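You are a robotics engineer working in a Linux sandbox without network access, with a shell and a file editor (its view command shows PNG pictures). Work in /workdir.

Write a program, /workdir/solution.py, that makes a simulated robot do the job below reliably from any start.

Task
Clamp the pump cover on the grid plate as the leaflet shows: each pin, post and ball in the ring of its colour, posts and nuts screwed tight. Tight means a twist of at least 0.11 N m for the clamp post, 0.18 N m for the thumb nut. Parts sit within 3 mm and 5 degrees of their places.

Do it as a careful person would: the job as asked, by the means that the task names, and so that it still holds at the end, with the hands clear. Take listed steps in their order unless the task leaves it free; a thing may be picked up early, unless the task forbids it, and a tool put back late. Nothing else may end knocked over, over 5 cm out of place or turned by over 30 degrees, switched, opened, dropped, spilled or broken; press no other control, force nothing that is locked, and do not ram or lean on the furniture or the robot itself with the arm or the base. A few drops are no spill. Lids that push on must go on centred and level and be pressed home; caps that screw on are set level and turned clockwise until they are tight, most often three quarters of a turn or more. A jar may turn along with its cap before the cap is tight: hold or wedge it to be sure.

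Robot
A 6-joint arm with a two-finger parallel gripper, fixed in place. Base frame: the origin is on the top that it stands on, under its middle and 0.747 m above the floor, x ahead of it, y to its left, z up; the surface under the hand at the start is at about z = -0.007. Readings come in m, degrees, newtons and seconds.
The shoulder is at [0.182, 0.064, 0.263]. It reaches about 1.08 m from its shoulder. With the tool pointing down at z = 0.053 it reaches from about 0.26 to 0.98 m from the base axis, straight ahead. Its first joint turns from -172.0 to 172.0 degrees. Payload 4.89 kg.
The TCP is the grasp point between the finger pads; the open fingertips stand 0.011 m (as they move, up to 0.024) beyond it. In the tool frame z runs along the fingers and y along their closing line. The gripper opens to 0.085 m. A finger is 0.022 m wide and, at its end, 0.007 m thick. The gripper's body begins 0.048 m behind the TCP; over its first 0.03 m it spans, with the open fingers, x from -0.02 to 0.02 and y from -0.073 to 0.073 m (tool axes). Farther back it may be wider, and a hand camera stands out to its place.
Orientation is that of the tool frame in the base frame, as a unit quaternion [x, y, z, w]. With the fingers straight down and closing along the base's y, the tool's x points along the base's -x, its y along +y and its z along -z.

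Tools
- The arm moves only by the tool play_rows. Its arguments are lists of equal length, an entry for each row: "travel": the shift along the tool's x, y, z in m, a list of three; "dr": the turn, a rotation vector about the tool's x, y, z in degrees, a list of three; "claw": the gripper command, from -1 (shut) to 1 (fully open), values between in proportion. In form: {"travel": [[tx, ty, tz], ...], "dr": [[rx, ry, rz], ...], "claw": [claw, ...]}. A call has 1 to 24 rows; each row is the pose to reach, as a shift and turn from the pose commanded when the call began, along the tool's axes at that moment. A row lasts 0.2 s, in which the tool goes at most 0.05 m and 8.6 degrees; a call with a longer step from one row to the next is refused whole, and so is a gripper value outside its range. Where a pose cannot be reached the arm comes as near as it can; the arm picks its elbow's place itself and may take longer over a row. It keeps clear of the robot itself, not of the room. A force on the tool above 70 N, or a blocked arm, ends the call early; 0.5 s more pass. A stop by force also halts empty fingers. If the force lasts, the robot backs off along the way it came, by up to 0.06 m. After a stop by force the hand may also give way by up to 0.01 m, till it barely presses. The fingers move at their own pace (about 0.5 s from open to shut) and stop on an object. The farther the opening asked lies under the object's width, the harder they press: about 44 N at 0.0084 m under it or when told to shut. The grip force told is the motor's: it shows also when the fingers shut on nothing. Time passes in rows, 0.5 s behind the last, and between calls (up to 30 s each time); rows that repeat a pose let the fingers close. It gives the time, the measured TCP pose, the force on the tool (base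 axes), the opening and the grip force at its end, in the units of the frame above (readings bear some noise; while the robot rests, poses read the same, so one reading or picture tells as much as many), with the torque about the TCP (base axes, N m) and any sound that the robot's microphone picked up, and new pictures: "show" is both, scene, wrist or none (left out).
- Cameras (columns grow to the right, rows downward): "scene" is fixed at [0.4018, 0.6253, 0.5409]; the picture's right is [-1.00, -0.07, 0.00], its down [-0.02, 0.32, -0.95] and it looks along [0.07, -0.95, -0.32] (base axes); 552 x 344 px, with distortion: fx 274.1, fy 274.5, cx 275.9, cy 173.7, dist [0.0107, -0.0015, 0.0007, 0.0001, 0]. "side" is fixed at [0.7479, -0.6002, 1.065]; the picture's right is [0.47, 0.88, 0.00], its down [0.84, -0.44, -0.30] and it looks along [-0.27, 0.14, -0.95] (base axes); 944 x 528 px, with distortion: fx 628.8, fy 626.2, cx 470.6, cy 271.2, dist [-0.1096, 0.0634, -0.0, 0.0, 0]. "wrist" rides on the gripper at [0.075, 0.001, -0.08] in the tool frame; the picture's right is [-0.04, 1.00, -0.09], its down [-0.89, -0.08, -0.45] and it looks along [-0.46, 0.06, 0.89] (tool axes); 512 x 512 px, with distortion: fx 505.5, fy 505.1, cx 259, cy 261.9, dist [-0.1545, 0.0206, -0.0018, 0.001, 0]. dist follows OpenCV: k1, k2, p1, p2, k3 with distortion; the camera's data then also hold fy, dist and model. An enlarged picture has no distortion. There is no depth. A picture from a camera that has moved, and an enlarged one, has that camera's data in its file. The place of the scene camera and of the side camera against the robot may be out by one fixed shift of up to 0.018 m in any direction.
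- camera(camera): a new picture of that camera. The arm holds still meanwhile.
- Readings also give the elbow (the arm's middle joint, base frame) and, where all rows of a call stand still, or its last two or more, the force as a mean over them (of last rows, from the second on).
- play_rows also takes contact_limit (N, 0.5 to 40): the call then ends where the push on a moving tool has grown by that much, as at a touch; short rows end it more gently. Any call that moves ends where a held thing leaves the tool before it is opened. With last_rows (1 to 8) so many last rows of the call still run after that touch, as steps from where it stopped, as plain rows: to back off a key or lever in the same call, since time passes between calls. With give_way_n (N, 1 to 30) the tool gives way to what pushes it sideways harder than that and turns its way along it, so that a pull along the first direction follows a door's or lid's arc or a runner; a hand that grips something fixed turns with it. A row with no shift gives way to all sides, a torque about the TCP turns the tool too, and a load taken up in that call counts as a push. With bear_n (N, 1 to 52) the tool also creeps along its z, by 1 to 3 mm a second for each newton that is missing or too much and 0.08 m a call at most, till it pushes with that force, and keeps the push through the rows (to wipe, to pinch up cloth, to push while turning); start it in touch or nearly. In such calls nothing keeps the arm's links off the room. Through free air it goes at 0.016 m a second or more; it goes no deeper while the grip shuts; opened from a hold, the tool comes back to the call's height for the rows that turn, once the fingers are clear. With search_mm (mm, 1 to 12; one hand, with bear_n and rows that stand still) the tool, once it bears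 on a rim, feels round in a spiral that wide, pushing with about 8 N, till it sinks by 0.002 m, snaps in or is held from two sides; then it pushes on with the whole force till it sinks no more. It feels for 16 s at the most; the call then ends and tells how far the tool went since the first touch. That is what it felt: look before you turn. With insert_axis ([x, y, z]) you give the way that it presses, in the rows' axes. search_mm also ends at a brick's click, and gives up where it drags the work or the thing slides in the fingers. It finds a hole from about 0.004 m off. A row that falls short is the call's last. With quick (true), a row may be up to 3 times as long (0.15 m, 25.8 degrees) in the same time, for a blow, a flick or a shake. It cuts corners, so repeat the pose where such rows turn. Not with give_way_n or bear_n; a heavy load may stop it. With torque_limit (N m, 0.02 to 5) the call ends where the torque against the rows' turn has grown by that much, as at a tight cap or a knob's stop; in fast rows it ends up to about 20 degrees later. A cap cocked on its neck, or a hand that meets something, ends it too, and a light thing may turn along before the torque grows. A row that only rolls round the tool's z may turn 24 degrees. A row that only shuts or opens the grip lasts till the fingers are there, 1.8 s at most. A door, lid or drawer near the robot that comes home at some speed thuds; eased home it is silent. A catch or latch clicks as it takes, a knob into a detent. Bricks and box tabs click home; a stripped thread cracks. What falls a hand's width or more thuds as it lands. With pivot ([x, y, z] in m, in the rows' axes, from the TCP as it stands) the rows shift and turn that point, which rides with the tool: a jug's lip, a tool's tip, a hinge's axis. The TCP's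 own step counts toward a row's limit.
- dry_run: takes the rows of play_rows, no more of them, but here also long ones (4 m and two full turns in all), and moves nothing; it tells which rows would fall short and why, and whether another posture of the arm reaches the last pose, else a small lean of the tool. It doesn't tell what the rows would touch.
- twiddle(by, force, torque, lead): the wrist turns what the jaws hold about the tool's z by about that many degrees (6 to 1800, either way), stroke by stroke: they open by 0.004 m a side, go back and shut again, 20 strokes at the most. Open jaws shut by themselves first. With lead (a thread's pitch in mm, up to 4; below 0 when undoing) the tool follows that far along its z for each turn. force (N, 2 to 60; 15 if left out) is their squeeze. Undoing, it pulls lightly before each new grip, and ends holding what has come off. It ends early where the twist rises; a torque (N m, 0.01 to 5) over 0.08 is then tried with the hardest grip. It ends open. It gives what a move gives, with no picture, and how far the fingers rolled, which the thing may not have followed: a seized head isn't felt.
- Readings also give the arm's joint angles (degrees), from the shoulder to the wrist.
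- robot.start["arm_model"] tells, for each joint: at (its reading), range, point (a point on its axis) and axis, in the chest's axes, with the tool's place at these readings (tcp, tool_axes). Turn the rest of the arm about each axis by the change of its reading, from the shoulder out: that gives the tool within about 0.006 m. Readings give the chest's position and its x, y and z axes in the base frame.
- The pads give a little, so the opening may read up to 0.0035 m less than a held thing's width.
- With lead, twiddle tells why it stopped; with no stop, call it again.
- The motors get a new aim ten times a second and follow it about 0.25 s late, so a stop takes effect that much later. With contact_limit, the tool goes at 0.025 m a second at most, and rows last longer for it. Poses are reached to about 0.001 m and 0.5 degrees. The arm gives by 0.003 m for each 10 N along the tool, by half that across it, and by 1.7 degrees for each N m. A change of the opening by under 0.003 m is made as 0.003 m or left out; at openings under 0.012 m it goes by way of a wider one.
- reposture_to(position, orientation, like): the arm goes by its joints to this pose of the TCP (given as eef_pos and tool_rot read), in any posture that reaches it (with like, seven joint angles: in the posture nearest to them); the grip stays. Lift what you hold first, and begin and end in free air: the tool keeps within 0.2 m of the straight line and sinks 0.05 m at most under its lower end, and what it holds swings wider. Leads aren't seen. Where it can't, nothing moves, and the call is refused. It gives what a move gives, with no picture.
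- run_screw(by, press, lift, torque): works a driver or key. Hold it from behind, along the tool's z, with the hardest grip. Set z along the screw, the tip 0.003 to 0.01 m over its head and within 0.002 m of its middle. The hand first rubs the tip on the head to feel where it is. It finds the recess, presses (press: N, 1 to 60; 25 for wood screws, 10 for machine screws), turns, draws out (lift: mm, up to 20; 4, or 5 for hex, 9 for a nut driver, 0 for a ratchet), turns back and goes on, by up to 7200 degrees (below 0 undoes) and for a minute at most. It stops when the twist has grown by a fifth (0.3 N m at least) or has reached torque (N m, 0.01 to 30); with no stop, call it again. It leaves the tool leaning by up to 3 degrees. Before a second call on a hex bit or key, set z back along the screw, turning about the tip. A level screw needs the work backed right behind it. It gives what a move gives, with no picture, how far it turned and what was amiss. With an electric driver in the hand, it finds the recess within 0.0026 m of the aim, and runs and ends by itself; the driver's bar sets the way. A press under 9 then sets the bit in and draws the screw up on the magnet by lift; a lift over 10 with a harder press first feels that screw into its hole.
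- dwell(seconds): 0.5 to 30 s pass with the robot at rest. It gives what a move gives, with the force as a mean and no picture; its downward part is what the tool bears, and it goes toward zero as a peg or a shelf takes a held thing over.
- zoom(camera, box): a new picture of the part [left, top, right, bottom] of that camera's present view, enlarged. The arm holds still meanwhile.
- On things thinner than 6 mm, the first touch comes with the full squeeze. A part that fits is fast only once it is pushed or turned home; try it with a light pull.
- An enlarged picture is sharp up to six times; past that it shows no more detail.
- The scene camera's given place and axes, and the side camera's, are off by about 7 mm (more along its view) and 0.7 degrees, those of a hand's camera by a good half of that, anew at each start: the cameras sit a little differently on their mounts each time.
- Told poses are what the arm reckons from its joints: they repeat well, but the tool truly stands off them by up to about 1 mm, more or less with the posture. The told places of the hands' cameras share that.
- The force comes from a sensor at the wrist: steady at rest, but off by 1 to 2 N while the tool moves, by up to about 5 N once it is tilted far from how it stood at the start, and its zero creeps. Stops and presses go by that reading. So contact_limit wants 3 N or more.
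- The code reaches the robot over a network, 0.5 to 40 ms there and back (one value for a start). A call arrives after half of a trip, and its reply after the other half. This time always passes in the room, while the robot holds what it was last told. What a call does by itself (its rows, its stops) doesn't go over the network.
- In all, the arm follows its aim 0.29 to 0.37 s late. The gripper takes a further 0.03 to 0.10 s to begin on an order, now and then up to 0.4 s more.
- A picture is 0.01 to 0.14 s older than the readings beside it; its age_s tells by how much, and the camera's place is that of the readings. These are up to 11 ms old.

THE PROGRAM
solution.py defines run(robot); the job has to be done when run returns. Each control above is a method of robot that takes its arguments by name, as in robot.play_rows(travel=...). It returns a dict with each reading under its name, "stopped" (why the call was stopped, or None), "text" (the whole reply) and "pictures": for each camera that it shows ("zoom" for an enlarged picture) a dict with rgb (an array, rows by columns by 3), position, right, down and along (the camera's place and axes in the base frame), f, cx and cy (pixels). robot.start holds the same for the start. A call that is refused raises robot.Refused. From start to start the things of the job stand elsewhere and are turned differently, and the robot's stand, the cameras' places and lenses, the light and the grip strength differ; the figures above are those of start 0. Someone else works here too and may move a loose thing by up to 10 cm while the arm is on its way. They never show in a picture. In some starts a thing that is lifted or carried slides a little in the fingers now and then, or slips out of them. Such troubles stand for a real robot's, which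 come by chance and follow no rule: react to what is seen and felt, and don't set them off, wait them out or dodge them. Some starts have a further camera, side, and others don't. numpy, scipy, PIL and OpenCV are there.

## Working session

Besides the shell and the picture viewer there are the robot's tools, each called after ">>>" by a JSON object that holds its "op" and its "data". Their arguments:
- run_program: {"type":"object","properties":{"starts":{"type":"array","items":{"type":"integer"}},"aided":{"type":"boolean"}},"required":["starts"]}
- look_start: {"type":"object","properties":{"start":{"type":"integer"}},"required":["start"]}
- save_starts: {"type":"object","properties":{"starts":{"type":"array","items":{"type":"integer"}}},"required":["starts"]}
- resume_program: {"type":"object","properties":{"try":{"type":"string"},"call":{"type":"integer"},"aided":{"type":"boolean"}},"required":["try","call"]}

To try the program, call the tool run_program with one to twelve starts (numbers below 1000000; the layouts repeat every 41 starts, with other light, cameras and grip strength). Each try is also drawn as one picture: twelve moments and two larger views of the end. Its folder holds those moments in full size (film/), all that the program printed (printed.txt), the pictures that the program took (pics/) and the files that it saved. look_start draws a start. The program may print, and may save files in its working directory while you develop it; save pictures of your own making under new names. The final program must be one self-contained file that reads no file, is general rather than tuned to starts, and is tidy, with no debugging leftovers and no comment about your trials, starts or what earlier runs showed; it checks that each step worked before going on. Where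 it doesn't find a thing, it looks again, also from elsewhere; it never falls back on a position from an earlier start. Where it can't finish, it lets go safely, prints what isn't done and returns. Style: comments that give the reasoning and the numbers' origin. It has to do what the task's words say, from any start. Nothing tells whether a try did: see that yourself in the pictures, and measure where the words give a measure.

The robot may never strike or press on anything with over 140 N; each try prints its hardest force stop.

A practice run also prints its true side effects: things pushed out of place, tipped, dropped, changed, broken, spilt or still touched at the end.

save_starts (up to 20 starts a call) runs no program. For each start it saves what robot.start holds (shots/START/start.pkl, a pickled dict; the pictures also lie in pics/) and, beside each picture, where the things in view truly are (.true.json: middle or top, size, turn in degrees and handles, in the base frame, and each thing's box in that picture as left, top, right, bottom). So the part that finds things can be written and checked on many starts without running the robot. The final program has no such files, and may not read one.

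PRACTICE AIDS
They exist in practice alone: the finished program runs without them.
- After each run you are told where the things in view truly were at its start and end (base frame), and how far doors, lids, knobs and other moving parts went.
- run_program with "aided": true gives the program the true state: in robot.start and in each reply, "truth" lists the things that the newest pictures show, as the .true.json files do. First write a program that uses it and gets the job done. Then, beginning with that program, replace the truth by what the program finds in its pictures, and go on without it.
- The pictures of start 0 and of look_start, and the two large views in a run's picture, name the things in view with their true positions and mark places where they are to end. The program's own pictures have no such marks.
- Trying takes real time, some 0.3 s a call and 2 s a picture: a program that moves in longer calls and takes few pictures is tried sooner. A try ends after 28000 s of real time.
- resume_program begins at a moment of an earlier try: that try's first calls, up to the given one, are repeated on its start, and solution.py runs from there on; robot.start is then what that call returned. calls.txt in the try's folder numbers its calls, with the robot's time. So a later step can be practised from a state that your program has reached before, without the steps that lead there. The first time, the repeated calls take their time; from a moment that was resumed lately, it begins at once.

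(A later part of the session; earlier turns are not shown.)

```bash
cd /workdir && cat src/h_find.py src/d_plate.py; cat ed.py lg.sh; ls runs | tail -20
```

```text
# ------------------------------------------------------------ finding things

def stereo_points(views):
    """Points of printed matter, from features matched between neighbouring views."""
    sift, matcher = cv2.SIFT_create(contrastThreshold=0.02), cv2.BFMatcher()
    features = [(view, *sift.detectAndCompute(cv2.cvtColor(view.rgb, cv2.COLOR_RGB2GRAY), None))
                for view in views]
    clouds = [np.zeros((0, 3))]
    for (a, keys_a, codes_a), (b, keys_b, codes_b) in zip(features, features[1:]):
        if min(len(keys_a), len(keys_b)) < 2:
            continue
        pixels = np.reshape([(keys_a[best.queryIdx].pt, keys_b[best.trainIdx].pt)
                             for best, second in matcher.knnMatch(codes_a, codes_b, 2)
                             if best.distance < 0.8 * second.distance], (-1, 2, 2))
        rays = np.stack([a.rays(pixels[:, 0]), b.rays(pixels[:, 1])], 1)
        points = meeting_point(np.array([a.eye, b.eye]), rays)
        clouds.append(points[np.linalg.norm(a.project(points) - pixels[:, 0], axis=1) < 2.0])
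    return np.vstack(clouds)


def leaflet_fence(views, plate, side):
    """A fence round the leaning sheet that stands on this side (+1 or -1) of the plate, or None."""
    points = stereo_points(views)
    x, y, z = apply(inverse(plate.frame), points).T
    points = points[(abs(x) < 0.6) & (side * y > 0.1) & (side * y < 0.6) & (z > 0) & (z < HIGH)]
    if len(points) < 40:
        return None
    sheet = points[:0]
    for a, b, c in np.random.default_rng(0).choice(points, (400, 3)):
        normal = unit(np.cross(b - a, c - a))
        near = points[abs((points - a) @ normal) < 4 * MM]
        if length(normal) > 0.5 and abs(normal[2]) < 0.8 and len(near) > len(sheet):
            sheet = near
    if len(sheet) < 40:
        return None
    sheet = sheet[(cdist(sheet, sheet) < 0.03).sum(1) >= 4]  # lone points are mismatches
    normal = np.linalg.svd(sheet - sheet.mean(0), full_matrices=False)[2][2]
    normal *= np.sign(normal @ (views[0].eye - sheet[0]))
    face = frame_along(sheet.mean(0), normal)  # its x runs down the sheet
    local = apply(inverse(face), sheet)
    border = 15 * MM  # blank paper round the print
    foot = (plate.table - face[2, 3]) / face[2, 0]
    corners = apply(face, box_points((local[:, 0].min() - border, foot),
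                                     (local[:, 1].min() - border, local[:, 1].max() + border), (0, 0)))
    behind = corners - 0.3 * heading(bearing(normal))  # the stand and the bench's back rail
    DBG['leaf'] = sheet, corners  #DEV
    return fence(np.vstack([corners, behind]), bearing(normal), max(0, 90 - angle_between(normal, UP)), 3 * MM)


def silhouettes(view, hulls, margin=4):
    """A mask of the pixels that these convex point sets cover, widened by a few pixels."""
    mask = np.zeros(view.rgb.shape[:2], np.uint8)
    for points in hulls:
        cv2.fillConvexPoly(mask, cv2.convexHull(view.project(points).round().astype(np.int32)), 1)
    return cv2.dilate(mask, np.ones((2 * margin + 1,) * 2)) > 0


def unexplained_slopes(view, plate, things):
    """The picture's gradients, less those of the plate's markings and of the known things."""
    rings = plate.around_holes(RING_RADIUS)[sum(plate.rings.values(), [])]
    known = silhouettes(view, [*rings, *(hull for thing in things for hull in thing.hulls)])
    # Between the holes the plate is plain; its lettered border and its lugs at least have no colour.
    field = silhouettes(view, [plate.around_holes(3 * MM).reshape(-1, 3)], 0)
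    grey = silhouettes(view, plate.body.hulls) & ~field | silhouettes(view, plate.around_holes(HOLE_RADIUS))
    image = np.dstack([log_image(view.rgb, 1.2).mean(2), cv2.GaussianBlur(tints(view), (0, 0), 1.0)])
    novel = ~np.dstack([known | grey, known, known])
    return [slope * novel for slope in np.gradient(image, axis=(1, 0))]


class Survey:
    """Overlapping pictures of the table, to find the spots where something not yet known lies."""

    CELL = 5 * MM

    def __init__(self, views, plate, screens):
        self.views, self.plate = views, plate
        x, y = np.meshgrid(np.arange(-0.62, 0.62, self.CELL), np.arange(-0.38, 0.38, self.CELL))
        self.ground = apply(plate.frame, np.dstack([x, y, 0 * x]))
        self.pixels = [view.project(self.ground) for view in views]
        self.shown = []
        for view, pixels in zip(views, self.pixels):
            hidden = behind_fingers(view, self.ground, 2 * MM)
            for screen in screens:
                hidden |= behind_fence(screen, self.ground, view.eye)
            self.shown.append(view.holds(pixels) & ~ndimage.binary_dilation(hidden, iterations=2))

    def stir(self, things):
        """From 0 to 1, how much unexplained detail the views agree on; straight edges don't count."""
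        votes = []
        for view, pixels in zip(self.views, self.pixels):
            dx, dy = unexplained_slopes(view, self.plate, things)
            xx, xy, yy = (cv2.GaussianBlur((a * b).sum(2), (0, 0), 6) for a, b in ((dx, dx), (dx, dy), (dy, dy)))
            weaker = (xx + yy) / 2 - np.hypot((xx - yy) / 2, xy)
            weaker = cv2.dilate(np.maximum(weaker - 2 * np.median(weaker), 0), np.ones((7, 7)))
            votes.append(sample(weaker / (weaker + 0.02 ** 2), pixels))
        stir = (np.array(votes) * self.shown).sum(0) / np.maximum(np.sum(self.shown, 0), 1.5)
        return cv2.GaussianBlur(stir, (0, 0), 1.5)

    def best_views(self, point):
        """The two views that show this point from nearest."""
        cell = np.unravel_index(np.linalg.norm(self.ground - point, axis=2).argmin(), self.ground.shape[:2])
        showing = [view for view, shown in zip(self.views, self.shown) if shown[cell]]
        return sorted(showing, key=lambda view: length(view.project(point) - view.centre * (1, 0.8)))[:2]

    def spots(self, things):
        """The places worth a closer look, the likeliest first."""
        stir = self.stir(things)
        peaks = (stir == ndimage.maximum_filter(stir, 5)) & (stir > 0.12)
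        return self.ground[peaks][np.argsort(-stir[peaks])]


class EdgeChart:
    """A view's edges, sorted by direction and laid out on the level plane through a point."""

    DIRECTIONS = 12

    def __init__(self, view, middle, cell, half, known):
        self.view, self.middle, self.cell, self.half = view, middle, cell, half
        x, y = np.meshgrid(*[np.arange(-half, half + 1) * cell] * 2)
        pixels = view.project(middle + np.dstack([x, y, 0 * x]))
        image = sample(blended(view, max(1.0, 0.6 * cell / view.pixel_size(middle))), pixels)
        dx, dy = np.gradient(image, axis=(1, 0))
        xx, xy, yy = (dx * dx).sum(2), (dx * dy).sum(2), (dy * dy).sum(2)
        shown = view.holds(pixels)
        noise = 12 * np.median((xx + yy)[shown]) if shown.any() else 1.0
        shown &= sample(np.uint8(silhouettes(view, [hull for thing in known for hull in thing.hulls])), pixels) == 0
        self.layers = []
        for c, s, _ in circle(2 * self.DIRECTIONS)[:self.DIRECTIONS]:
            share = ((c * c * xx + 2 * c * s * xy + s * s * yy) / (xx + yy + 1e-9)) ** 5
            layer = (shown * share * (xx + yy) / (xx + yy + noise)).astype(np.float32)
            self.layers.append(cv2.GaussianBlur(cv2.dilate(layer, np.ones((3, 3))), (0, 0), 1.0))

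    def cells(self, points):
        flat = self.view.eye + (points - self.view.eye) * (
            (self.middle[2] - self.view.eye[2]) / (points[..., 2:] - self.view.eye[2]))
        return (flat - self.middle)[..., :2] / self.cell

    def matches(self, thing, reach):
        """How well the thing's outline meets the edges, for each shift of up to `reach` cells."""
        points, tangents = (a[::2] for a in thing.edges(self.view.eye))
        shown = ~thing.hides(points, self.view.eye)
        places = self.cells(points[shown])
        along = self.cells((points + 0.1 * MM * tangents)[shown]) - places
        layers = (np.arctan2(along[:, 0], -along[:, 1]) / np.pi * self.DIRECTIONS).round().astype(int)
        corners = np.clip(places.round().astype(int) + self.half - reach, 0, 2 * (self.half - reach))
        side = 2 * reach + 1
        return sum(self.layers[k % self.DIRECTIONS][y:y + side, x:x + side]
                   for k, (x, y) in zip(layers, corners)) / len(places)


def attitudes(kind, tilts):
    """The ways a thing may be turned, with its axis at these angles from upright."""
    if kind in ROUND:
        return [turn("z", yaw) @ turn("y", tilt) for tilt in tilts
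                for yaw in np.linspace(0, 360, 1 + int(47 * np.sin(np.radians(tilt))), endpoint=False)]
    # A flat thing lies on a face, or is propped up a little by something low.
    tips = [rest for rest in RESTS[kind] if round(angle_between(rest[:3, 2], UP)) in tilts]
    tips += [turn(axis, sign * 18) for axis in "xy" for sign in (-1, 1) if 15 in tilts]
    return [turn("z", yaw) @ tip for tip in tips for yaw in range(0, 360, 6)]


def hunt(kind, tilts, views, spot, plate, others, spread=ANY_WAY):
    """The best fit of a thing of this kind that lies at the spot or up to a plate's thickness lower."""
    model = Thing(kind, np.eye(4), plate.scale)
    radius = np.linalg.norm(model.skeleton - model.middle, axis=1).max()
    cell = max(0.6 * MM, radius / 50)
    reach = int((radius + 15 * MM) / cell)
    known = [thing for thing in others if thing.kind not in ("plate", "holder")]
    charts = [EdgeChart(view, spot, cell, reach + int(1.3 * radius / cell), known) for view in views]
    play = 1 + 2 * int(0.004 * length(views[-1].eye - spot) / cell)
    guesses = []
    for attitude in attitudes(kind, tilts):
        thing = model.at(attitude).resting(spot, spot[2] - 15 * MM)
        matches = [chart.matches(thing, reach) for chart in charts]
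        # Told poses are up to a quarter of a degree off, so the views need not agree exactly.
        matches[1:] = [0.15 * match + 0.85 * ndimage.maximum_filter(match, play) for match in matches[1:]]
        trials = []
        for height in np.arange(0, 21 * MM, 4 * cell):
            total = sum(np.roll(match, -chart.cells(spot + height * UP).round().astype(int), (1, 0))
                        for chart, match in zip(charts, matches))
            y, x = np.array(np.unravel_index(total.argmax(), total.shape)) - reach
            trials.append((total.max(), moved(thing.frame, (x * cell, y * cell, height))))
        guesses.append(max(trials, key=lambda trial: trial[0]))
    distinct = []
    for _, frame in sorted(guesses, key=lambda guess: -guess[0]):
        if len(distinct) < 3 and all(cdist(model.at(frame).skeleton[::3], model.at(other).skeleton).min(1).max()
                                     > 0.2 * radius for other in distinct):
            distinct.append(frame)
            DBG.setdefault('guess', []).append(round(float(_) / len(views), 2))  #DEV
    fits = [refine(model.at(frame), views, 4 * cell, spread, others=others) for frame in distinct]
    DBG['fits'] = fits  #DEV
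    return max(fits, key=lambda fit: fit.support)


COLOURS = {"red post": ("red",), "green post": ("green",), "locating pin": ("blue",), "rest pin": ("yellow",),
           "nut": ("yellow", "orange"), "clamp arm": ("orange",), "ball": (), "cover": ()}
# Outline support: a right fit gets 0.65 to 0.97, a wrong one up to 0.5 and bare table 0.15.
SURE, LIKELY = 0.68, 0.52


def coloured(tint, colours):
    """Which of these tints are of one of the colours."""
    return (abs(tint) > 0.2) & np.any([hue_gap(tint, colour) < 17 for colour in colours], axis=0)


def plausible(thing, views, others):
    """Whether a fit has its kind's colour and lies clear of the other things."""
    if any((other.distance(thing.skeleton) < -2.5 * MM).mean() > 0.3 for other in others):
        return False
    tint = np.vstack([tints(view)[silhouettes(view, thing.hulls[:1], 0)] for view in views]) @ np.array([1, 1j])
    strong = (abs(tint) > 0.2).sum()
    if not COLOURS[thing.kind]:
        return strong < 0.3 * len(tint)
    return coloured(tint, COLOURS[thing.kind]).sum() > max(0.5 * strong, 0.08 * len(tint))  # brass glares white


def identify(kinds, views, spot, plate, others):
    """The part, of one of these kinds, that the close views show at the spot, or None."""
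    disc = spot + (circle(24) * np.linspace(2, 26, 13)[:, None, None] * MM).reshape(-1, 3)
    tint = np.concatenate([tint_at(view, disc) for view in views])
    gaudy = [kind for kind in kinds if COLOURS[kind] and coloured(tint, COLOURS[kind]).mean() > 0.01]
    plain = [kind for kind in kinds if not COLOURS[kind]]
    fits = []
    for leaning, group in itertools.product((False, True), (gaudy, plain)):
        for kind in group:
            tilts = [tilt for tilt in range(0, 181, 15) if bool(tilt % 90) == leaning]
            fit = hunt(kind, tilts, views, spot, plate, others)
            fits += [fit] if plausible(fit, views, others) else []
        best = max(fits, key=lambda fit: fit.support, default=None)
        if best and best.support > SURE:
            break
    DBG['all'] = [(f.kind, round(f.support, 2)) for f in fits]  #DEV
    return best if best and best.support > LIKELY else None
# --------------------------------------------------------------------- plate

# The kit is drawn to a 30 mm grid; all its sizes scale with the pitch that is measured.
PITCH = 30 * MM
GRID = np.array([(i, j, 0.0) for i in range(-3, 4) for j in range(-2, 3)])
HOLE_RADIUS = 4.9 * MM
RING_RADIUS = 12 * MM


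class Plate:
    """The grid plate: its frame lies on the top face at the middle hole, x along its length."""

    def __init__(self, frame, scale):
        self.frame, self.scale = frame, scale
        self.rings = {}  # colour -> hole numbers

    @property
    def holes(self):
        return apply(self.frame, GRID * PITCH * self.scale)

    @property
    def middle(self):
        return self.frame[:3, 3]

    @property
    def table(self):
        """The height of the table, which the plate is bolted onto."""
        return self.middle[2] - 14 * MM * self.scale

    @property
    def body(self):
        return Thing("plate", self.frame, self.scale)

    def around_holes(self, radius, count=24):
        return self.holes[:, None] + circle(count) * radius * self.scale


def dark_spots(view):
    """Pixels of round spots of a hole's size that are darker than all their surroundings."""
    value = log_image(view.rgb.max(2), 1.0)
    smooth = cv2.GaussianBlur(value, (0, 0), 2.0)
    pixels = np.argwhere(smooth == ndimage.minimum_filter(smooth, 7))[:, ::-1]
    rims = view.on_level(pixels, 0.0)[:, None] + circle(16) * 1.7 * HOLE_RADIUS
    depth = np.percentile(sample(value, view.project(rims)), 15, axis=1) - sample(value, pixels)
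    return pixels[depth > 0.15]


def guess_plate(view):
    """The plate from one picture, taken to lie at z = 0, and how many of its holes show."""
    pixels = dark_spots(view)
    if len(pixels) < 10:
        return None, 0
    spots = view.on_level(pixels, 0.0) @ [1, 1j, 0]
    pairs = cKDTree(np.column_stack([spots.real, spots.imag])).query_pairs(1.15 * PITCH)
    best, most = None, 0
    for a, b in sorted(pairs):
        origin, step = spots[a], spots[b] - spots[a]
        if abs(step) < 0.8 * PITCH:
            continue
        for reach in (1.6, 3.2, 8.0):  # grow a square lattice from this pair
            cells = (spots - origin) / step
            near = (abs(cells - cells.round()) < 0.16) & (abs(cells) < reach)
            if len(np.unique(cells[near].round())) < 4:
                break
            step, origin = np.linalg.lstsq(np.vander(cells[near].round(), 2), spots[near], rcond=None)[0]
        else:
            for quarter in (1, 1j):
                found = np.unique((cells[near] / quarter).round())
                middles = (GRID @ [1, 1j, 0])[:, None]
                within = (abs((found - middles).real) < 3.5) & (abs((found - middles).imag) < 2.5)
                count = within.sum(1)
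                if count.max() > most:
                    middle = origin + step * quarter * middles[count.argmax(), 0]
                    frame = shift(middle.real, middle.imag) @ turn("z", np.angle(step * quarter, True))
                    best, most = Plate(frame, abs(step) / PITCH), int(count.max())
    return best, most


def hole_pixels(view, plate, doubt):
    """Numbers and exact pixels of the holes that show, sought within `doubt` of their places."""
    value = log_image(view.rgb.max(2), 0.8)
    linear = np.exp(value)
    guess = view.project(plate.holes)
    spokes = view.project(plate.around_holes(HOLE_RADIUS)) - guess[:, None]
    span = np.linspace(-1, 1, 21) * doubt / view.pixel_size(plate.middle)
    offsets = np.array(list(itertools.product(span, span)))
    trial = guess[None, :, None] + offsets[:, None, None]
    contrast = sample(value, trial + 1.35 * spokes[:, ::3]) - sample(value, trial + 0.6 * spokes[:, ::3])
    centres = guess + offsets[np.clip(contrast, -0.4, 0.4).sum((1, 2)).argmax()]

    radii = np.linspace(0.5, 1.5, 41)
    basis = np.column_stack([circle(24)[:, :2], np.ones(24)])
    for _ in range(3):  # each spoke's edge is the centroid of its steepest rise
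        rays = centres[:, None, None] + spokes[:, :, None] * radii[:, None]
        rise = np.gradient(sample(linear, rays), axis=2)
        rise = np.maximum(rise - 0.5 * rise.max(2, keepdims=True), 1e-9)
        edges = (rise * radii).sum(2) / rise.sum(2)
        fit = np.linalg.lstsq(basis, edges.T, rcond=None)[0]
        centres = centres + fit[0][:, None] * spokes[:, 0] + fit[1][:, None] * spokes[:, 6]
    round_enough = ((edges - (basis @ fit).T).std(1) < 0.05) & (abs(fit[2] - 1) < 0.2)
    good = round_enough & view.holds(rays).all((1, 2))
    return np.flatnonzero(good), centres[good]


def anchored(view, plate):
    """The view, slid so that the plate's holes in it lie where they should."""
    holes, pixels = hole_pixels(view, plate, 2.5 * MM)
    if len(holes) < 3:
        return view
    return view.slid(np.median(pixels - view.project(plate.holes[holes]), axis=0))


def adjust(plate, sightings):
    """Fit the plate, and the camera's seat on its bracket, to (view, holes, pixels) sightings.

    Returns the plate, the further mount correction and the median miss in metres.
    """
    def unpack(x):
        frame = moved(plate.frame, x[:3]) @ turn("z", np.degrees(x[3]))
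        return Plate(frame, plate.scale + x[4]), pose(x[5:8], rotation_matrix(x[8:11]))

    def misses(x):
        fitted, mount = unpack(x)
        result = []
        for (view, numbers, pixels), wobble in zip(sightings, x[11:].reshape(-1, 6)):
            camera = moved(view.frame, wobble[:3]) @ pose(axes=rotation_matrix(wobble[3:])) @ mount
            local = apply(inverse(camera), fitted.holes[numbers])
            seen = view.rays(pixels) @ view.frame[:3, :3]
            result.append((local[:, :2] - seen[:, :2] * local[:, 2:] / seen[:, 2:]).ravel())
        return np.concatenate(result)

    # Expected errors: the mount's and the told poses' from the robot's description.
    spread = np.array([4 * MM] * 3 + [0.01] * 3 + ([0.3 * MM] * 3 + [0.0005] * 3) * len(sightings))
    fit = least_squares(lambda x: np.concatenate([misses(x) / (0.08 * MM), x[5:] / spread]),
                        np.zeros(5 + len(spread)), loss="soft_l1", f_scale=2.0, x_scale=1e-3)
    DBG['wobble'] = fit.x[11:].reshape(-1, 6)  #DEV
    return (*unpack(fit.x), float(np.median(abs(misses(fit.x)))))


HUES = {"red": 3, "orange": 32, "yellow": 54, "green": 131, "blue": 211}


def hue_gap(tint, colour):
    return abs(wrapped(np.angle(tint, True) - HUES[colour]))


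RINGS = {"red": 1, "green": 1, "yellow": 1, "blue": 2, "white": 1}


def read_rings(view, plate):
    """The holes that have a ring, by its colour, or None. Glare pales the rings, so they go by rank."""
    ring, bare = plate.around_holes(8.5 * MM), plate.around_holes(15 * MM)
    value = log_image(view.rgb.max(2), 1.0)
    brighter = sample(value, view.project(ring)) - sample(value, view.project(bare))
    tint = tint_at(view, ring)
    rings = {}
    for colour, count in RINGS.items():
        merit = np.median(abs(tint) * (hue_gap(tint, colour) < 25) if colour in HUES else brighter / 3, axis=1)
        merit[sum(rings.values(), [])] = 0
        rings[colour] = np.argsort(-merit)[:count].tolist()
        if merit[rings[colour]].min() < 0.07:
            return None
    return rings
def sub(f,a,b):
    s=open(f).read(); assert s.count(a)==1,(f,a[:60],s.count(a)); open(f,'w').write(s.replace(a,b))
def between(f,a,b,new):
    """replace from the start of a up to (not including) b; b=None: to the end"""
    s=open(f).read(); assert s.count(a)==1,(f,a[:60],s.count(a)); i=s.index(a); j=len(s) if b is None else s.index(b,i+1); open(f,'w').write(s[:i]+new+s[j:])
#!/bin/bash
# lg.sh folder [from-pattern] : compact log
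grep -v "contact_limit': 5}.*op [0-9.]* $" $1/log.txt | grep -v '^ lowered\|^ gripped\|^ over' | sed -E 's/([0-9]\.[0-9]{3})[0-9]+/\1/g; s/  +/ /g' | sed -n "/${2:-.}/,\$p" | cut -c1-${W:-170}
016_start51
016_start53
016_start55
016_start56
016_start60
017_start17
017_start44
017_start60
018_start43
019_start43
020_start13
020_start17
020_start41
020_start43
020_start48
020_start55
021_start13
022_start13
023_start13
024_start13
```

```bash
cd /workdir && for d in runs/020_start{13,17,41,48,55}; do echo $d; grep "^inspect\|SETBACK" $d/log.txt | sed -E 's/([0-9]\.[0-9]{2})[0-9]+/\1/g; s/  +/ /g; s/o=\[[^]]*\] //' | cut -c1-130; done | grep -v "post\|pin\|ball"
```

```text
runs/020_start13
inspect #38 cover tilt=0.0 yaw=9.5 sup=0.89 [ 0.28 -0.38 -0.01] 0.14
inspect #42 clamp arm tilt=0.0 yaw=-170.8 sup=0.77 [-0.19 0.24 4.22] 0.10
SETBACK the clamp arm does not sit right
inspect #46 clamp arm tilt=0.0 yaw=-170.6 sup=0.81 [-0.15 -0.13 0.78] 0.12
inspect #50 clamp arm tilt=0.0 yaw=13.2 sup=0.82 [0.41 0.67 0.70] 3.87
SETBACK the clamp arm does not sit right
inspect #54 clamp arm tilt=0.0 yaw=9.4 sup=0.72 [-0.28 -0.53 0.71] 0.13
inspect #59 nut tilt=0.0 yaw=-0.0 sup=0.92 [-0.00 -0.19 0.67] 0.0
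inspect #64 nut tilt=0.0 yaw=-0.0 sup=0.80 [0.27 0.00 0.52 ] 0.0
inspect #66 cover tilt=0.0 yaw=9.5 sup=0.91 [ 0.49 -0.52 -0.30] 0.16
inspect #67 clamp arm tilt=0.0 yaw=-167.1 sup=0.90 [-0.28 0.39 0.73] 3.59
inspect #68 clamp arm tilt=0.0 yaw=9.0 sup=0.90 [-0.16 -0.52 1.01] 0.31
runs/020_start17
inspect #30 cover tilt=0.0 yaw=-12.4 sup=0.89 [-0.06 -0.22 -0.13] 0.05
inspect #34 clamp arm tilt=0.0 yaw=167.5 sup=0.75 [ 0.44 -0.07 5.22] 0.18
SETBACK the clamp arm does not sit right
inspect #38 clamp arm tilt=0.0 yaw=167.6 sup=0.69 [ 0.42 -0.63 0.74] 0.05
inspect #42 clamp arm tilt=0.0 yaw=-12.0 sup=0.80 [ 0.42 -1.01 0.93] 0.31
inspect #47 nut tilt=0.0 yaw=-0.0 sup=0.81 [-0.07 0.04 0.53] 0.0
inspect #52 nut tilt=0.0 yaw=-0.0 sup=0.79 [-0.17 -0.07 0.64] 0.0
inspect #54 cover tilt=0.0 yaw=-12.4 sup=0.86 [-0.21 -0.35 0.21] 0.04
inspect #55 clamp arm tilt=0.0 yaw=170.7 sup=0.77 [0.49 0.02 0.43] 3.03
inspect #56 clamp arm tilt=0.0 yaw=-9.3 sup=0.83 [ 1.74 -1.03 5.95] 3.08
runs/020_start41
inspect #33 cover tilt=0.0 yaw=96.0 sup=0.81 [ 0.40 0.16 -0.34] 0.38
inspect #37 clamp arm tilt=0.0 yaw=-84.3 sup=0.87 [-0.16 -0.31 0.37] 0.00
inspect #41 clamp arm tilt=0.0 yaw=95.5 sup=0.91 [0.13 0.13 0.47] 0.11
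SETBACK the nut is not in the fingers
inspect #48 nut tilt=0.0 yaw=0.0 sup=0.89 [-0.00 -0.02 0.70] 0.0
inspect #53 nut tilt=0.0 yaw=-0.0 sup=0.88 [ 0.00 -0.02 0.65] 0.0
inspect #55 cover tilt=0.0 yaw=96.1 sup=0.82 [ 0.51 -0.15 -0.00] 0.42
inspect #56 clamp arm tilt=0.0 yaw=-82.6 sup=0.84 [-0.15 -0.13 0.45 ] 1.71
inspect #57 clamp arm tilt=0.0 yaw=97.9 sup=0.92 [0.43 0.27 0.80] 2.21
runs/020_start48
inspect #30 cover tilt=0.0 yaw=-5.9 sup=0.79 [ 0.23 -0.44 0.16] 0.15
inspect #34 clamp arm tilt=0.0 yaw=174.5 sup=0.77 [ 0.62 -0.23 5.57] 0.22
SETBACK the clamp arm does not sit right
inspect #38 clamp arm tilt=0.0 yaw=174.5 sup=0.85 [-0.05 0.95 1.41] 0.18
inspect #42 clamp arm tilt=0.0 yaw=-5.6 sup=0.78 [ 0.35 -0.66 0.90] 0.15
inspect #47 nut tilt=0.0 yaw=0.0 sup=0.82 [0.36 0.19 0.78] 0.0
inspect #52 nut tilt=0.0 yaw=0.0 sup=0.79 [-0.09 -0.25 0.86] 0.0
inspect #54 cover tilt=0.0 yaw=-6.0 sup=0.81 [-0.07 -0.24 0.26] 0.23
inspect #55 clamp arm tilt=0.0 yaw=176.5 sup=0.88 [0.62 0.99 0.81] 2.20
inspect #56 clamp arm tilt=0.0 yaw=-7.9 sup=0.87 [0.96 0.07 1.40] 2.18
runs/020_start55
inspect #38 cover tilt=0.0 yaw=-1.9 sup=0.83 [ 0.09 0.43 -0.22] 0.20
inspect #42 clamp arm tilt=0.0 yaw=177.4 sup=0.81 [-0.36 0.11 0.63] 0.51
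inspect #46 clamp arm tilt=0.0 yaw=-2.5 sup=0.78 [-0.10 0.07 0.54] 0.45
inspect #51 nut tilt=0.0 yaw=-0.0 sup=0.84 [ 0.24 -0.54 -0.54] 0.0
inspect #56 nut tilt=0.0 yaw=0.0 sup=0.80 [ 0.03 -0.37 -0.13] 0.0
inspect #58 cover tilt=0.0 yaw=-1.8 sup=0.83 [ 0.31 0.45 -0.05] 0.22
inspect #59 clamp arm tilt=0.0 yaw=178.1 sup=0.93 [-0.52 0.47 0.36] 0.15
inspect #60 clamp arm tilt=0.0 yaw=-3.6 sup=0.89 [ 0.14 -0.33 0.50] 1.53
```

```bash
cd /workdir && cat exp8.py; cat ut.py; cat runs/020_start13/printed.txt | head -60
```

```text
def run(robot):
    resumed(robot); arm=Arm(robot); arm.gap=arm.opening; sc=SC
    def look(tag):
        home=arm.tool; r=robot.camera(camera='scene'); T=r['truth']
        g=lambda n: min([t for t in T if t['name']==n],key=lambda t:length(np.array(t['centre'])-home[:3,3]))
        dbg(tag,'tool %.1f'%bearing(home[:3,0]),'arm',g('clamp arm')['yaw'],g('clamp arm')['centre'],'nut',g('thumb nut')['yaw'],'post',g('clamp post')['yaw'],'T',arm.reading['ft_torque'][2],'F',arm.force)
    arm.twiddle(1080,.3,1.25*sc); arm.twiddle(1080,.3,1.25*sc); look('tight')
    home=arm.tool; arm.move(raised(home,.04)); up=arm.tool
    yaw=min([t for t in robot.camera(camera='scene')['truth'] if t['name']=='clamp arm'],key=lambda t:length(np.array(t['centre'])-home[:3,3]))['yaw']
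    stud=shift(.6908,-.1589,.0105+.034*sc); rel=shift(.029*sc,0,.003+.024)@turn('y',180)@turn('z',180)
    tool=lambda y: stud@turn('z',y)@rel
    arm.gap=.03; arm.move(raised(tool(yaw),.05)); arm.move(tool(yaw),3*MM,contact_limit=5); arm.move(tool(yaw),1*MM); arm.set_gap(SHUT); look('grip')
    for d in (-2,-4,-6): arm.move(tool(yaw+d),rest=1); look(d)
    arm.set_gap(.03); look('open')
    arm.set_gap(SHUT); arm.move(tool(yaw),rest=1); look('ccw'); arm.set_gap(.03); look('open')
    arm.move(raised(arm.tool,.05)); arm.gap=.036; arm.move(up); arm.move(home,3*MM,contact_limit=5)
    for k in range(2): arm.twiddle(200,.3,1.25*sc); look('again')
SC=0.974
from lib import *
DBG['echo']=1
def sheet(ims,cols,size,out='view/a.png',labels=None):
    rows=(len(ims)+cols-1)//cols; S=np.zeros((rows*size,cols*size,3),np.uint8)
    for i,im in enumerate(ims):
        k=size/max(im.shape[:2]); im=cv2.resize(im,None,fx=k,fy=k,interpolation=cv2.INTER_AREA)[:size,:size]
        if im.ndim==2: im=np.dstack([im]*3)
        im=np.ascontiguousarray(im)
        if labels:
            cv2.putText(im,str(labels[i]),(2,12),0,0.42,(0,0,0),3); cv2.putText(im,str(labels[i]),(2,12),0,0.42,(0,255,255),1)
        S[i//cols*size:i//cols*size+im.shape[0],i%cols*size:i%cols*size+im.shape[1]]=im
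    cv2.imwrite(out,S)
bgr=lambda v: np.ascontiguousarray(v.rgb[...,::-1]).copy()
import glob,re
FILES={int(re.search(r'start(\d+)',f).group(1)):f for f in sorted(glob.glob('runs/*/data.pkl')) if '016_start51' not in f}
def topview(b,extra=(),k=900,span=None):
    """map of a bench: x up, y left"""
    pl=b.plate; im=np.full((620,1100,3),235,np.uint8)
    def P(p):
        q=apply(inverse(pl.frame),p); return np.column_stack([550+q[:,0]*k,330-q[:,1]*k]).round().astype(np.int32)
    col={'red post':(0,0,220),'green post':(0,160,0),'locating pin':(220,60,0),'rest pin':(0,210,230),'ball':(120,120,120),'nut':(30,140,170),'clamp arm':(0,120,255),'cover':(170,170,170),'plate':(60,60,60),'holder':(255,255,255)}
    x,y=np.meshgrid((np.arange(1100)-550)/k,(330-np.arange(620))/k); G=apply(pl.frame,np.dstack([x,y,0*x]))
    for f in b.screens: im[(G@f[:,:3].T-f[:,3]).max(-1)<0]=(200,200,170)
    for t in b.others():
        for h in t.hulls: cv2.fillConvexPoly(im,cv2.convexHull(P(h)),col[t.kind]); cv2.polylines(im,[cv2.convexHull(P(h))],True,(0,0,0))
    cv2.circle(im,tuple(P(np.zeros((1,3)))[0].tolist()),8,(255,0,255),-1)
    for e in extra:
        for p in P(e): cv2.circle(im,tuple(p.tolist()),1,(255,0,255),-1)
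    return im
Setback: the red post is no longer where it was.
Setback: the clamp arm does not sit right.
Setback: the clamp arm does not sit right.
The cover is clamped.
```

```bash
cd /workdir && python3 - <<'E'
import cv2,glob,numpy as np
fs=[glob.glob(p)[0] for p in ['runs/020_start13/o042*.jpg','runs/020_start17/o034*.jpg','runs/020_start17/o056*.jpg','runs/020_start13/o050*.jpg']]
ims=[cv2.resize(cv2.imread(f),(760,380)) for f in fs]
cv2.imwrite('view/a.png',np.vstack([np.hstack(ims[:2]),np.hstack(ims[2:])]))
E
```

```text
(no output)
```

View /workdir/view/a.png

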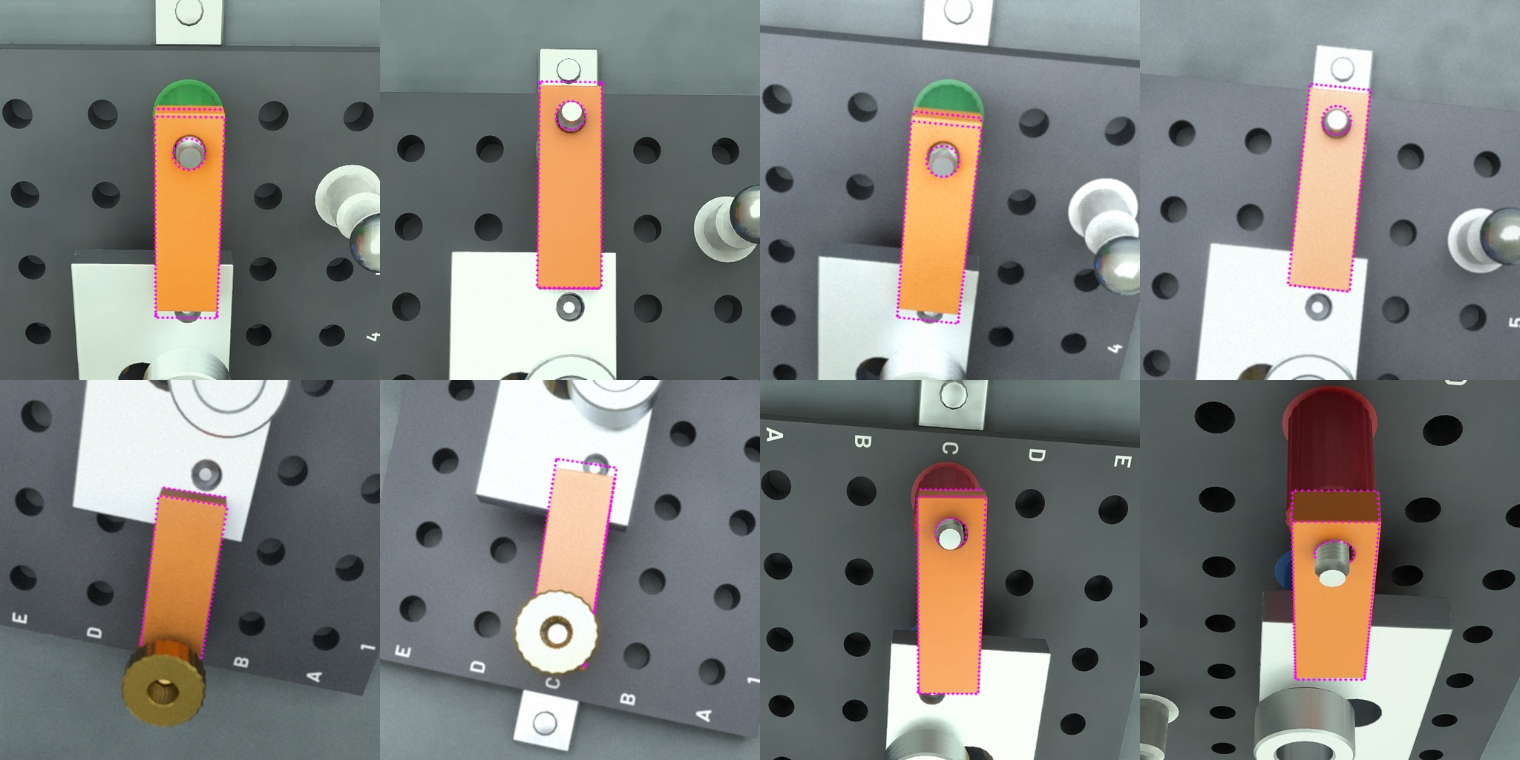

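```bash
cd /workdir && W=200 ./lg.sh runs/024_start13; echo; W=200 ./lg.sh runs/023_start13 | grep -v "^ \[" | head -40; echo; W=200 ./lg.sh runs/022_start13 | grep -v "^ \["| head -30
```

```text
 [1398s] {'by': 1080} [ 690.3 -158.7 86.7] F [0.13, 0.33, -0.25] op 0.038 fingers rolled: 900.0 | strokes: 6
 [1446s] {'by': 1080} [ 691.2 -157.9 84.8] F [0.1, 0.39, -0.57] op 0.038 fingers rolled: 487.0 | strokes: 5 | stopped: the twist at the wrist rose to the torque asked for
tight tool 62.1 arm -168.0 [0.67, -0.163, 0.049] nut -127.0 post 2.0 T -0.02 F [ 0.1 0.39 -0.57]
grip tool -167.7 arm -167.0 [0.67, -0.163, 0.049] nut -127.0 post 2.0 T 0.01 F [ 0.69 0.9 -0.35]
-2 tool -169.9 arm -170.0 [0.67, -0.163, 0.049] nut -129.0 post 0.0 T 0.15 F [ 0.2 2.2 -0.3]
-4 tool -171.7 arm -171.0 [0.67, -0.162, 0.049] nut -130.0 post -2.0 T 0.18 F [ 0.4 2.8 -0.1]
-6 tool -173.0 arm -172.0 [0.67, -0.162, 0.049] nut -131.0 post -2.0 T 0.74 F [ 1.5 -2.8 -3.5]
open tool -173.0 arm -172.0 [0.67, -0.162, 0.049] nut -131.0 post -2.0 T -0.01 F [ 0.61 0.25 -0.27]
ccw tool -170.0 arm -170.0 [0.67, -0.162, 0.049] nut -128.0 post 1.0 T -0.11 F [-2. 1.3 -4.8]
open tool -170.0 arm -170.0 [0.67, -0.162, 0.049] nut -128.0 post 1.0 T -0.01 F [ 0.29 0.91 -0.6 ]
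 [1489s] {'by': 200} [ 691.3 -158.4 85. ] F [0.37, 0.54, -0.49] op 0.038 fingers rolled: 12.0 | strokes: 2 | stopped: the twist at the wrist rose to the torque asked for
again tool 33.1 arm -172.0 [0.67, -0.162, 0.049] nut -131.0 post -1.0 T -0.01 F [ 0.37 0.54 -0.49]
 [1501s] {'by': 200} [ 691.4 -158.5 85.2] F [-0.19, 0.37, -0.27] op 0.037 fingers rolled: 5.0 | strokes: 2 | stopped: the twist at the wrist rose to the torque asked for
again tool 23.3 arm -169.0 [0.67, -0.163, 0.049] nut -128.0 post 2.0 T -0.02 F [-0.19 0.37 -0.27]

near tool 120.8 arm -170.0 0 nut -30.0 T -0.02 F [ 0.76 0.37 -0.51]
shut tool 120.8 arm -170.0 0 nut -30.0 T -0.03 F [ 0.86 0.33 -0.04]
6 tool 115.2 arm -170.0 0 nut -36.0 T 0.01 F [ 0.4 -0.3 -0.2]
6 tool 109.2 arm -170.0 0 nut -41.0 T 0.02 F [ 0.9 0.5 -0.9]
6 tool 103.2 arm -170.0 0 nut -47.0 T 0.0 F [ 0.6 0.1 -0.7]
6 tool 97.0 arm -170.0 0 nut -54.0 T 0.01 F [ 0.7 0.4 -0.9]
6 tool 91.3 arm -170.0 0 nut -59.0 T 0.02 F [ 0.6 0.2 -0.3]
6 tool 85.1 arm -170.0 0 nut -66.0 T 0.0 F [ 0.7 0.9 -0.6]
3 tool 82.3 arm -170.0 0 nut -68.0 T 0.01 F [ 1.1 0.7 -0.7]
3 tool 79.3 arm -170.0 0 nut -71.0 T 0.01 F [ 0.6 0.4 -0.4]
3 tool 76.1 arm -170.0 0 nut -75.0 T 0.0 F [ 0.4 0.3 -0.2]
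3 tool 73.2 arm -170.0 0 nut -78.0 T 0.0 F [0.9 0. 0. ]
3 tool 70.1 arm -170.0 0 nut -81.0 T 0.01 F [ 0.4 0.5 -0.3]
3 tool 67.2 arm -170.0 0 nut -83.0 T 0.0 F [ 1. 0.6 -0.6]
3 tool 64.1 arm -170.0 0 nut -87.0 T 0.01 F [ 0.4 -0.2 -0.6]
3 tool 61.1 arm -170.0 0 nut -90.0 T 0.02 F [ 0.4 1. -0.5]
3 tool 58.0 arm -170.0 0 nut -93.0 T 0.0 F [0.5 0.6 0.1]
3 tool 55.3 arm -170.0 0 nut -95.0 T 0.0 F [ 0.6 0.4 -0.2]
3 tool 52.1 arm -170.0 0 nut -99.0 T 0.0 F [0.5 0.4 0.2]
3 tool 49.1 arm -170.0 0 nut -102.0 T 0.01 F [ 0.7 0.6 -1.1]
3 tool 46.2 arm -170.0 0 nut -105.0 T 0.06 F [ 0.8 0.4 -0.3]
3 tool 43.2 arm -171.0 0 nut -107.0 T 0.07 F [ 1.1 0.1 -0.3]
3 tool 40.2 arm -172.0 0 nut -110.0 T 0.13 F [ 0.3 0.6 -0.8]
3 tool 37.5 arm -172.0 0 nut -113.0 T 0.13 F [ 0.8 0.5 -0.6]
3 tool 34.4 arm -172.0 0 nut -116.0 T 0.15 F [ 1.2 0. -0.5]
3 tool 31.3 arm -173.0 0 nut -117.0 T 0.17 F [ 0.8 0.1 -0.2]
3 tool 28.4 arm -173.0 0 nut -118.0 T 0.15 F [ 0.9 0.6 -0.2]
3 tool 25.3 arm -173.0 0 nut -118.0 T 0.12 F [ 0.7 0.1 -0.7]
3 tool 22.4 arm -174.0 0 nut -119.0 T 0.11 F [ 0.4 -0.1 -1.2]
3 tool 19.3 arm -174.0 0 nut -119.0 T 0.1 F [ 0.8 0.1 -0.6]
-4 tool 22.8 arm -170.0 0 nut -115.0 T -0.11 F [ 0.6 0.3 -0.4]
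-4 tool 26.8 arm -166.0 0 nut -111.0 T -0.1 F [ 0.4 0.7 -0.5]
-4 tool 30.7 arm -162.0 0 nut -107.0 T -0.09 F [ 0.6 0.7 -0.5]
-4 tool 34.8 arm -158.0 0 nut -103.0 T -0.08 F [-0.1 0.1 -0.7]
-4 tool 38.9 arm -154.0 0 nut -99.0 T -0.08 F [ 0.3 -0.1 -0.9]
-4 tool 43.1 arm -150.0 0 nut -95.0 T -0.05 F [ 0.6 0.6 -0.2]
-4 tool 47.0 arm -146.0 0 nut -91.0 T -0.04 F [0.6 0.1 0.4]
-4 tool 51.0 arm -142.0 0 nut -87.0 T -0.03 F [ 1.3 0.7 -0.5]
-4 tool 54.7 arm -138.0 0 nut -83.0 T -0.03 F [ 0.7 1. -0.7]
-4 tool 58.8 arm -134.0 0 nut -79.0 T -0.03 F [ 0.6 0.2 -0.4]

start arm [0.67, -0.163, 0.049] -170.0 0 nut [0.691, -0.159, 0.068] -151.0 T [-0.01, 0.04, -0.01]
0.05 arm [0.67, -0.163, 0.049] -170.0 0 nut [0.691, -0.159, 0.065] 29.0 T [-0.07, 0.0, -0.01]
0.05 arm [0.671, -0.167, 0.049] -156.0 0 nut [0.691, -0.159, 0.063] -104.0 T [-0.05, 0.07, -0.01]
0.12 arm [0.67, -0.163, 0.049] -168.0 0 nut [0.691, -0.159, 0.063] -116.0 T [-0.05, 0.04, -0.02]
0.2 arm [0.67, -0.163, 0.049] -168.0 0 nut [0.691, -0.159, 0.063] -123.0 T [-0.1, 0.03, -0.01]
0.25 arm [0.67, -0.164, 0.049] -167.0 0 nut [0.691, -0.159, 0.063] -125.0 T [-0.11, 0.08, -0.02]
0.3 arm [0.67, -0.162, 0.049] -170.0 0 nut [0.691, -0.159, 0.063] -130.0 T [0.04, 0.03, -0.02]
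0.3 arm [0.67, -0.162, 0.049] -171.0 0 nut [0.691, -0.159, 0.063] -131.0 T [0.0, 0.05, -0.02]
dwell arm [0.67, -0.162, 0.049] -171.0 0 nut [0.691, -0.159, 0.063] -131.0 T [0.0, 0.05, -0.02]
```

```bash
cd /workdir && cat exp7.py; grep -n "twiddle" runs/020_start13/calls.txt | head -20; grep "by'" runs/020_start*/log.txt | grep stopped | cut -c1-200 | sed 's/stopped: the twist at the wrist rose to the torque asked for/TIGHT/' | head -30
```

```text
def run(robot):
    F=Fitter(robot); arm,b=F.arm,F.bench
    arm.move(raised(arm.tool, max(0.0, HIGH - arm.tool[2, 3])))
    b.set_up(); pl=b.plate; rec=[]
    for h,side,lean in [(.38,0,0),(.38,100,30),(.38,-100,-20),(.38,60,-25),(.38,-60,25),(.12,90,0),(.12,-90,-20),(.12,160,10),(.12,0,-30)]:
        if not b.face(pl.middle,h,side,lean): continue
        out=[]
        for k in range(2):
            v=arm.close_up(pl.around_holes(15*MM).reshape(-1,3)); n,p=hole_pixels(v,pl,5*MM)
            out.append((np.median(p-v.project(pl.holes[n]),0)*v.pixel_size(pl.middle)*1000).round(2))
            if k==0: arm.reading=robot.dwell(seconds=1.5)
        rec.append((v,n,p)); dbg(h,arm.kinematics.solve(arm.tool).angles.round(),len(n),out)
    keep('rec',[rec,pl,arm.mount])
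    home=shift(.33,-.3,.25)@turn('z',-45)@turn('y',160); dbg(b.travel(home))
    rng=np.random.default_rng(0); P=[]; k=arm.kinematics
    while len(P)<700:
        p=heading(rng.uniform(-110,40))*rng.uniform(.17,.42)+UP*rng.uniform(.02,.2)
        t=pose(p)@turn('z',bearing(p))@turn('y',180+rng.uniform(-20,55))@turn('x',rng.uniform(-35,35))@turn('z',rng.uniform(-130,130))
        hand=hand_balls(.085); hand=np.column_stack([apply(t,hand[:,:3]),hand[:,3]])
        if k.solve(t).slack<0 or clearance(hand,SLAB[None])<-.03 or abs(rotation_vector(home[:3,:3].T@t[:3,:3])).max()>150: continue
        pre=moved(t,heading(bearing(p))*.06+UP*.04)
        P.append((t,robot.dry_run(**arm._rows(arm.tool,[pre,t]))['text']))
    b.travel(shift(.15,-.5,.38)@turn('z',-80)@turn('y',180))
    while len(P)<900:
        p=heading(rng.uniform(-135,-85))*rng.uniform(.3,.8)+UP*rng.uniform(.02,.4)
        t=pose(p)@turn('z',bearing(p))@turn('y',180+rng.uniform(-20,40))
        if k.solve(t).slack<0: continue
        P.append((t,robot.dry_run(**arm._rows(arm.tool,[turn('z',15)@t,t]))['text']))
    keep('probe',P)
199:199 451.0 s twiddle
200:200 506.7 s twiddle
308:308 720.8 s twiddle
309:309 775.9 s twiddle
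576:576 1336.6 s twiddle
577:577 1398.8 s twiddle
578:578 1446.2 s twiddle
611:611 1570.4 s twiddle
612:612 1632.9 s twiddle
613:613 1688.4 s twiddle
runs/020_start13/log.txt:    [507s] {'by': 1080} [ 690.9 -158.9   48.2] F [0.3, 0.08, -0.06] op 0.032 fingers rolled: 546.0 | strokes: 6 | TIGHT
runs/020_start13/log.txt:    [776s] {'by': 1080} [ 517.5 -187.4   48.5] F [0.76, 0.54, -0.05] op 0.032 fingers rolled: 572.0 | strokes: 6 | TIGHT
runs/020_start13/log.txt:    [1446s] {'by': 1080} [ 690.8 -158.9   85.5] F [0.31, 0.46, -0.74] op 0.0381 fingers rolled: 488.0 | strokes: 5 | stopped: the twist at the wrist rose to the torque asked f
runs/020_start13/log.txt:    [1688s] {'by': 1080} [ 517.9 -187.1   82.6] F [0.49, 0.24, -0.39] op 0.0378 fingers rolled: 482.0 | strokes: 6 | stopped: the twist at the wrist rose to the torque asked f
runs/020_start17/log.txt:    [467s] {'by': 1080} [ 599.9 -432.8   47.9] F [-0.36, -0.08, 0.17] op 0.0319 fingers rolled: 596.0 | strokes: 6 | stopped: the twist at the wrist rose to the torque asked f
runs/020_start17/log.txt:    [653s] {'by': 1080} [ 425.7 -394.6   44.8] F [0.01, 0.1, 0.33] op 0.0319 fingers rolled: 673.0 | strokes: 6 | TIGHT
runs/020_start17/log.txt:    [1243s] {'by': 1080} [ 599.9 -432.5   86.8] F [-0.28, -0.25, 0.31] op 0.038 fingers rolled: 456.0 | strokes: 5 | stopped: the twist at the wrist rose to the torque asked f
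runs/020_start17/log.txt:    [1464s] {'by': 1080} [ 425.9 -395.5   85.5] F [-0.22, -0.18, -0.13] op 0.0372 fingers rolled: 475.0 | strokes: 5 | stopped: the twist at the wrist rose to the torque asked
runs/020_start41/log.txt:    [477s] {'by': 1080} [ 380.6 -424.4   41.3] F [0.4, 0.49, -0.17] op 0.0296 fingers rolled: 676.0 | strokes: 6 | TIGHT
runs/020_start41/log.txt:    [666s] {'by': 1080} [ 396.3 -590.9   43.9] F [0.47, 0.07, -0.28] op 0.0296 fingers rolled: 643.0 | strokes: 6 | stopped: the twist at the wrist rose to the torque asked fo
runs/020_start41/log.txt:    [1262s] {'by': 1080} [ 380.  -425.1   75.8] F [0.49, -0.23, -0.08] op 0.0353 fingers rolled: 830.0 | strokes: 7 | stopped: the twist at the wrist rose to the torque asked 
runs/020_start41/log.txt:    [1448s] {'by': 1080} [ 396.9 -590.4   78.6] F [0.04, -0.51, -0.58] op 0.0363 fingers rolled: 830.0 | strokes: 7 | stopped: the twist at the wrist rose to the torque asked 
runs/020_start43/log.txt:    [430s] {'by': np.float64(977.7053408281458)} [ 374.3 -520.8   42.7] F [-0.31, 0.36, 0.23] op 0.0316 fingers rolled: 396.0 | strokes: 5 | stopped: the twist at the wrist ro
runs/020_start48/log.txt:    [388s] {'by': 1080} [ 633.2 -383.8   48.3] F [-0.32, 0.05, 0.06] op 0.0316 fingers rolled: 489.0 | strokes: 5 | stopped: the twist at the wrist rose to the torque asked fo
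runs/020_start48/log.txt:    [563s] {'by': 1080} [ 460.1 -366.9   48.9] F [-0.47, 0.42, 0.3] op 0.0316 fingers rolled: 483.0 | strokes: 6 | TIGHT
runs/020_start48/log.txt:    [1139s] {'by': 1080} [ 632.9 -384.5   85.6] F [0.14, 0.6, 0.32] op 0.038 fingers rolled: 856.0 | strokes: 7 | TIGHT
runs/020_start48/log.txt:    [1330s] {'by': 1080} [ 459.7 -367.1   85.3] F [0.04, -0.19, 0.76] op 0.0368 fingers rolled: 856.0 | strokes: 7 | stopped: the twist at the wrist rose to the torque asked f
runs/020_start55/log.txt:    [466s] {'by': 1080} [ 589.7 -385.4   51.3] F [0.29, 0.39, -0.58] op 0.0316 fingers rolled: 314.0 | strokes: 4 | stopped: the twist at the wrist rose to the torque asked fo
runs/020_start55/log.txt:    [655s] {'by': 1080} [ 415.9 -379.    49.1] F [0.35, 0.07, -0.25] op 0.0316 fingers rolled: 321.0 | strokes: 4 | stopped: the twist at the wrist rose to the torque asked fo
runs/020_start55/log.txt:    [1242s] {'by': 1080} [ 589.5 -385.5   88.8] F [0.32, -0.37, -0.65] op 0.0364 fingers rolled: 475.0 | strokes: 5 | stopped: the twist at the wrist rose to the torque asked 
runs/020_start55/log.txt:    [1466s] {'by': 1080} [ 415.7 -379.1   85.7] F [0.09, -0.31, -0.56] op 0.0377 fingers rolled: 475.0 | strokes: 5 | stopped: the twist at the wrist rose to the torque asked 
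```

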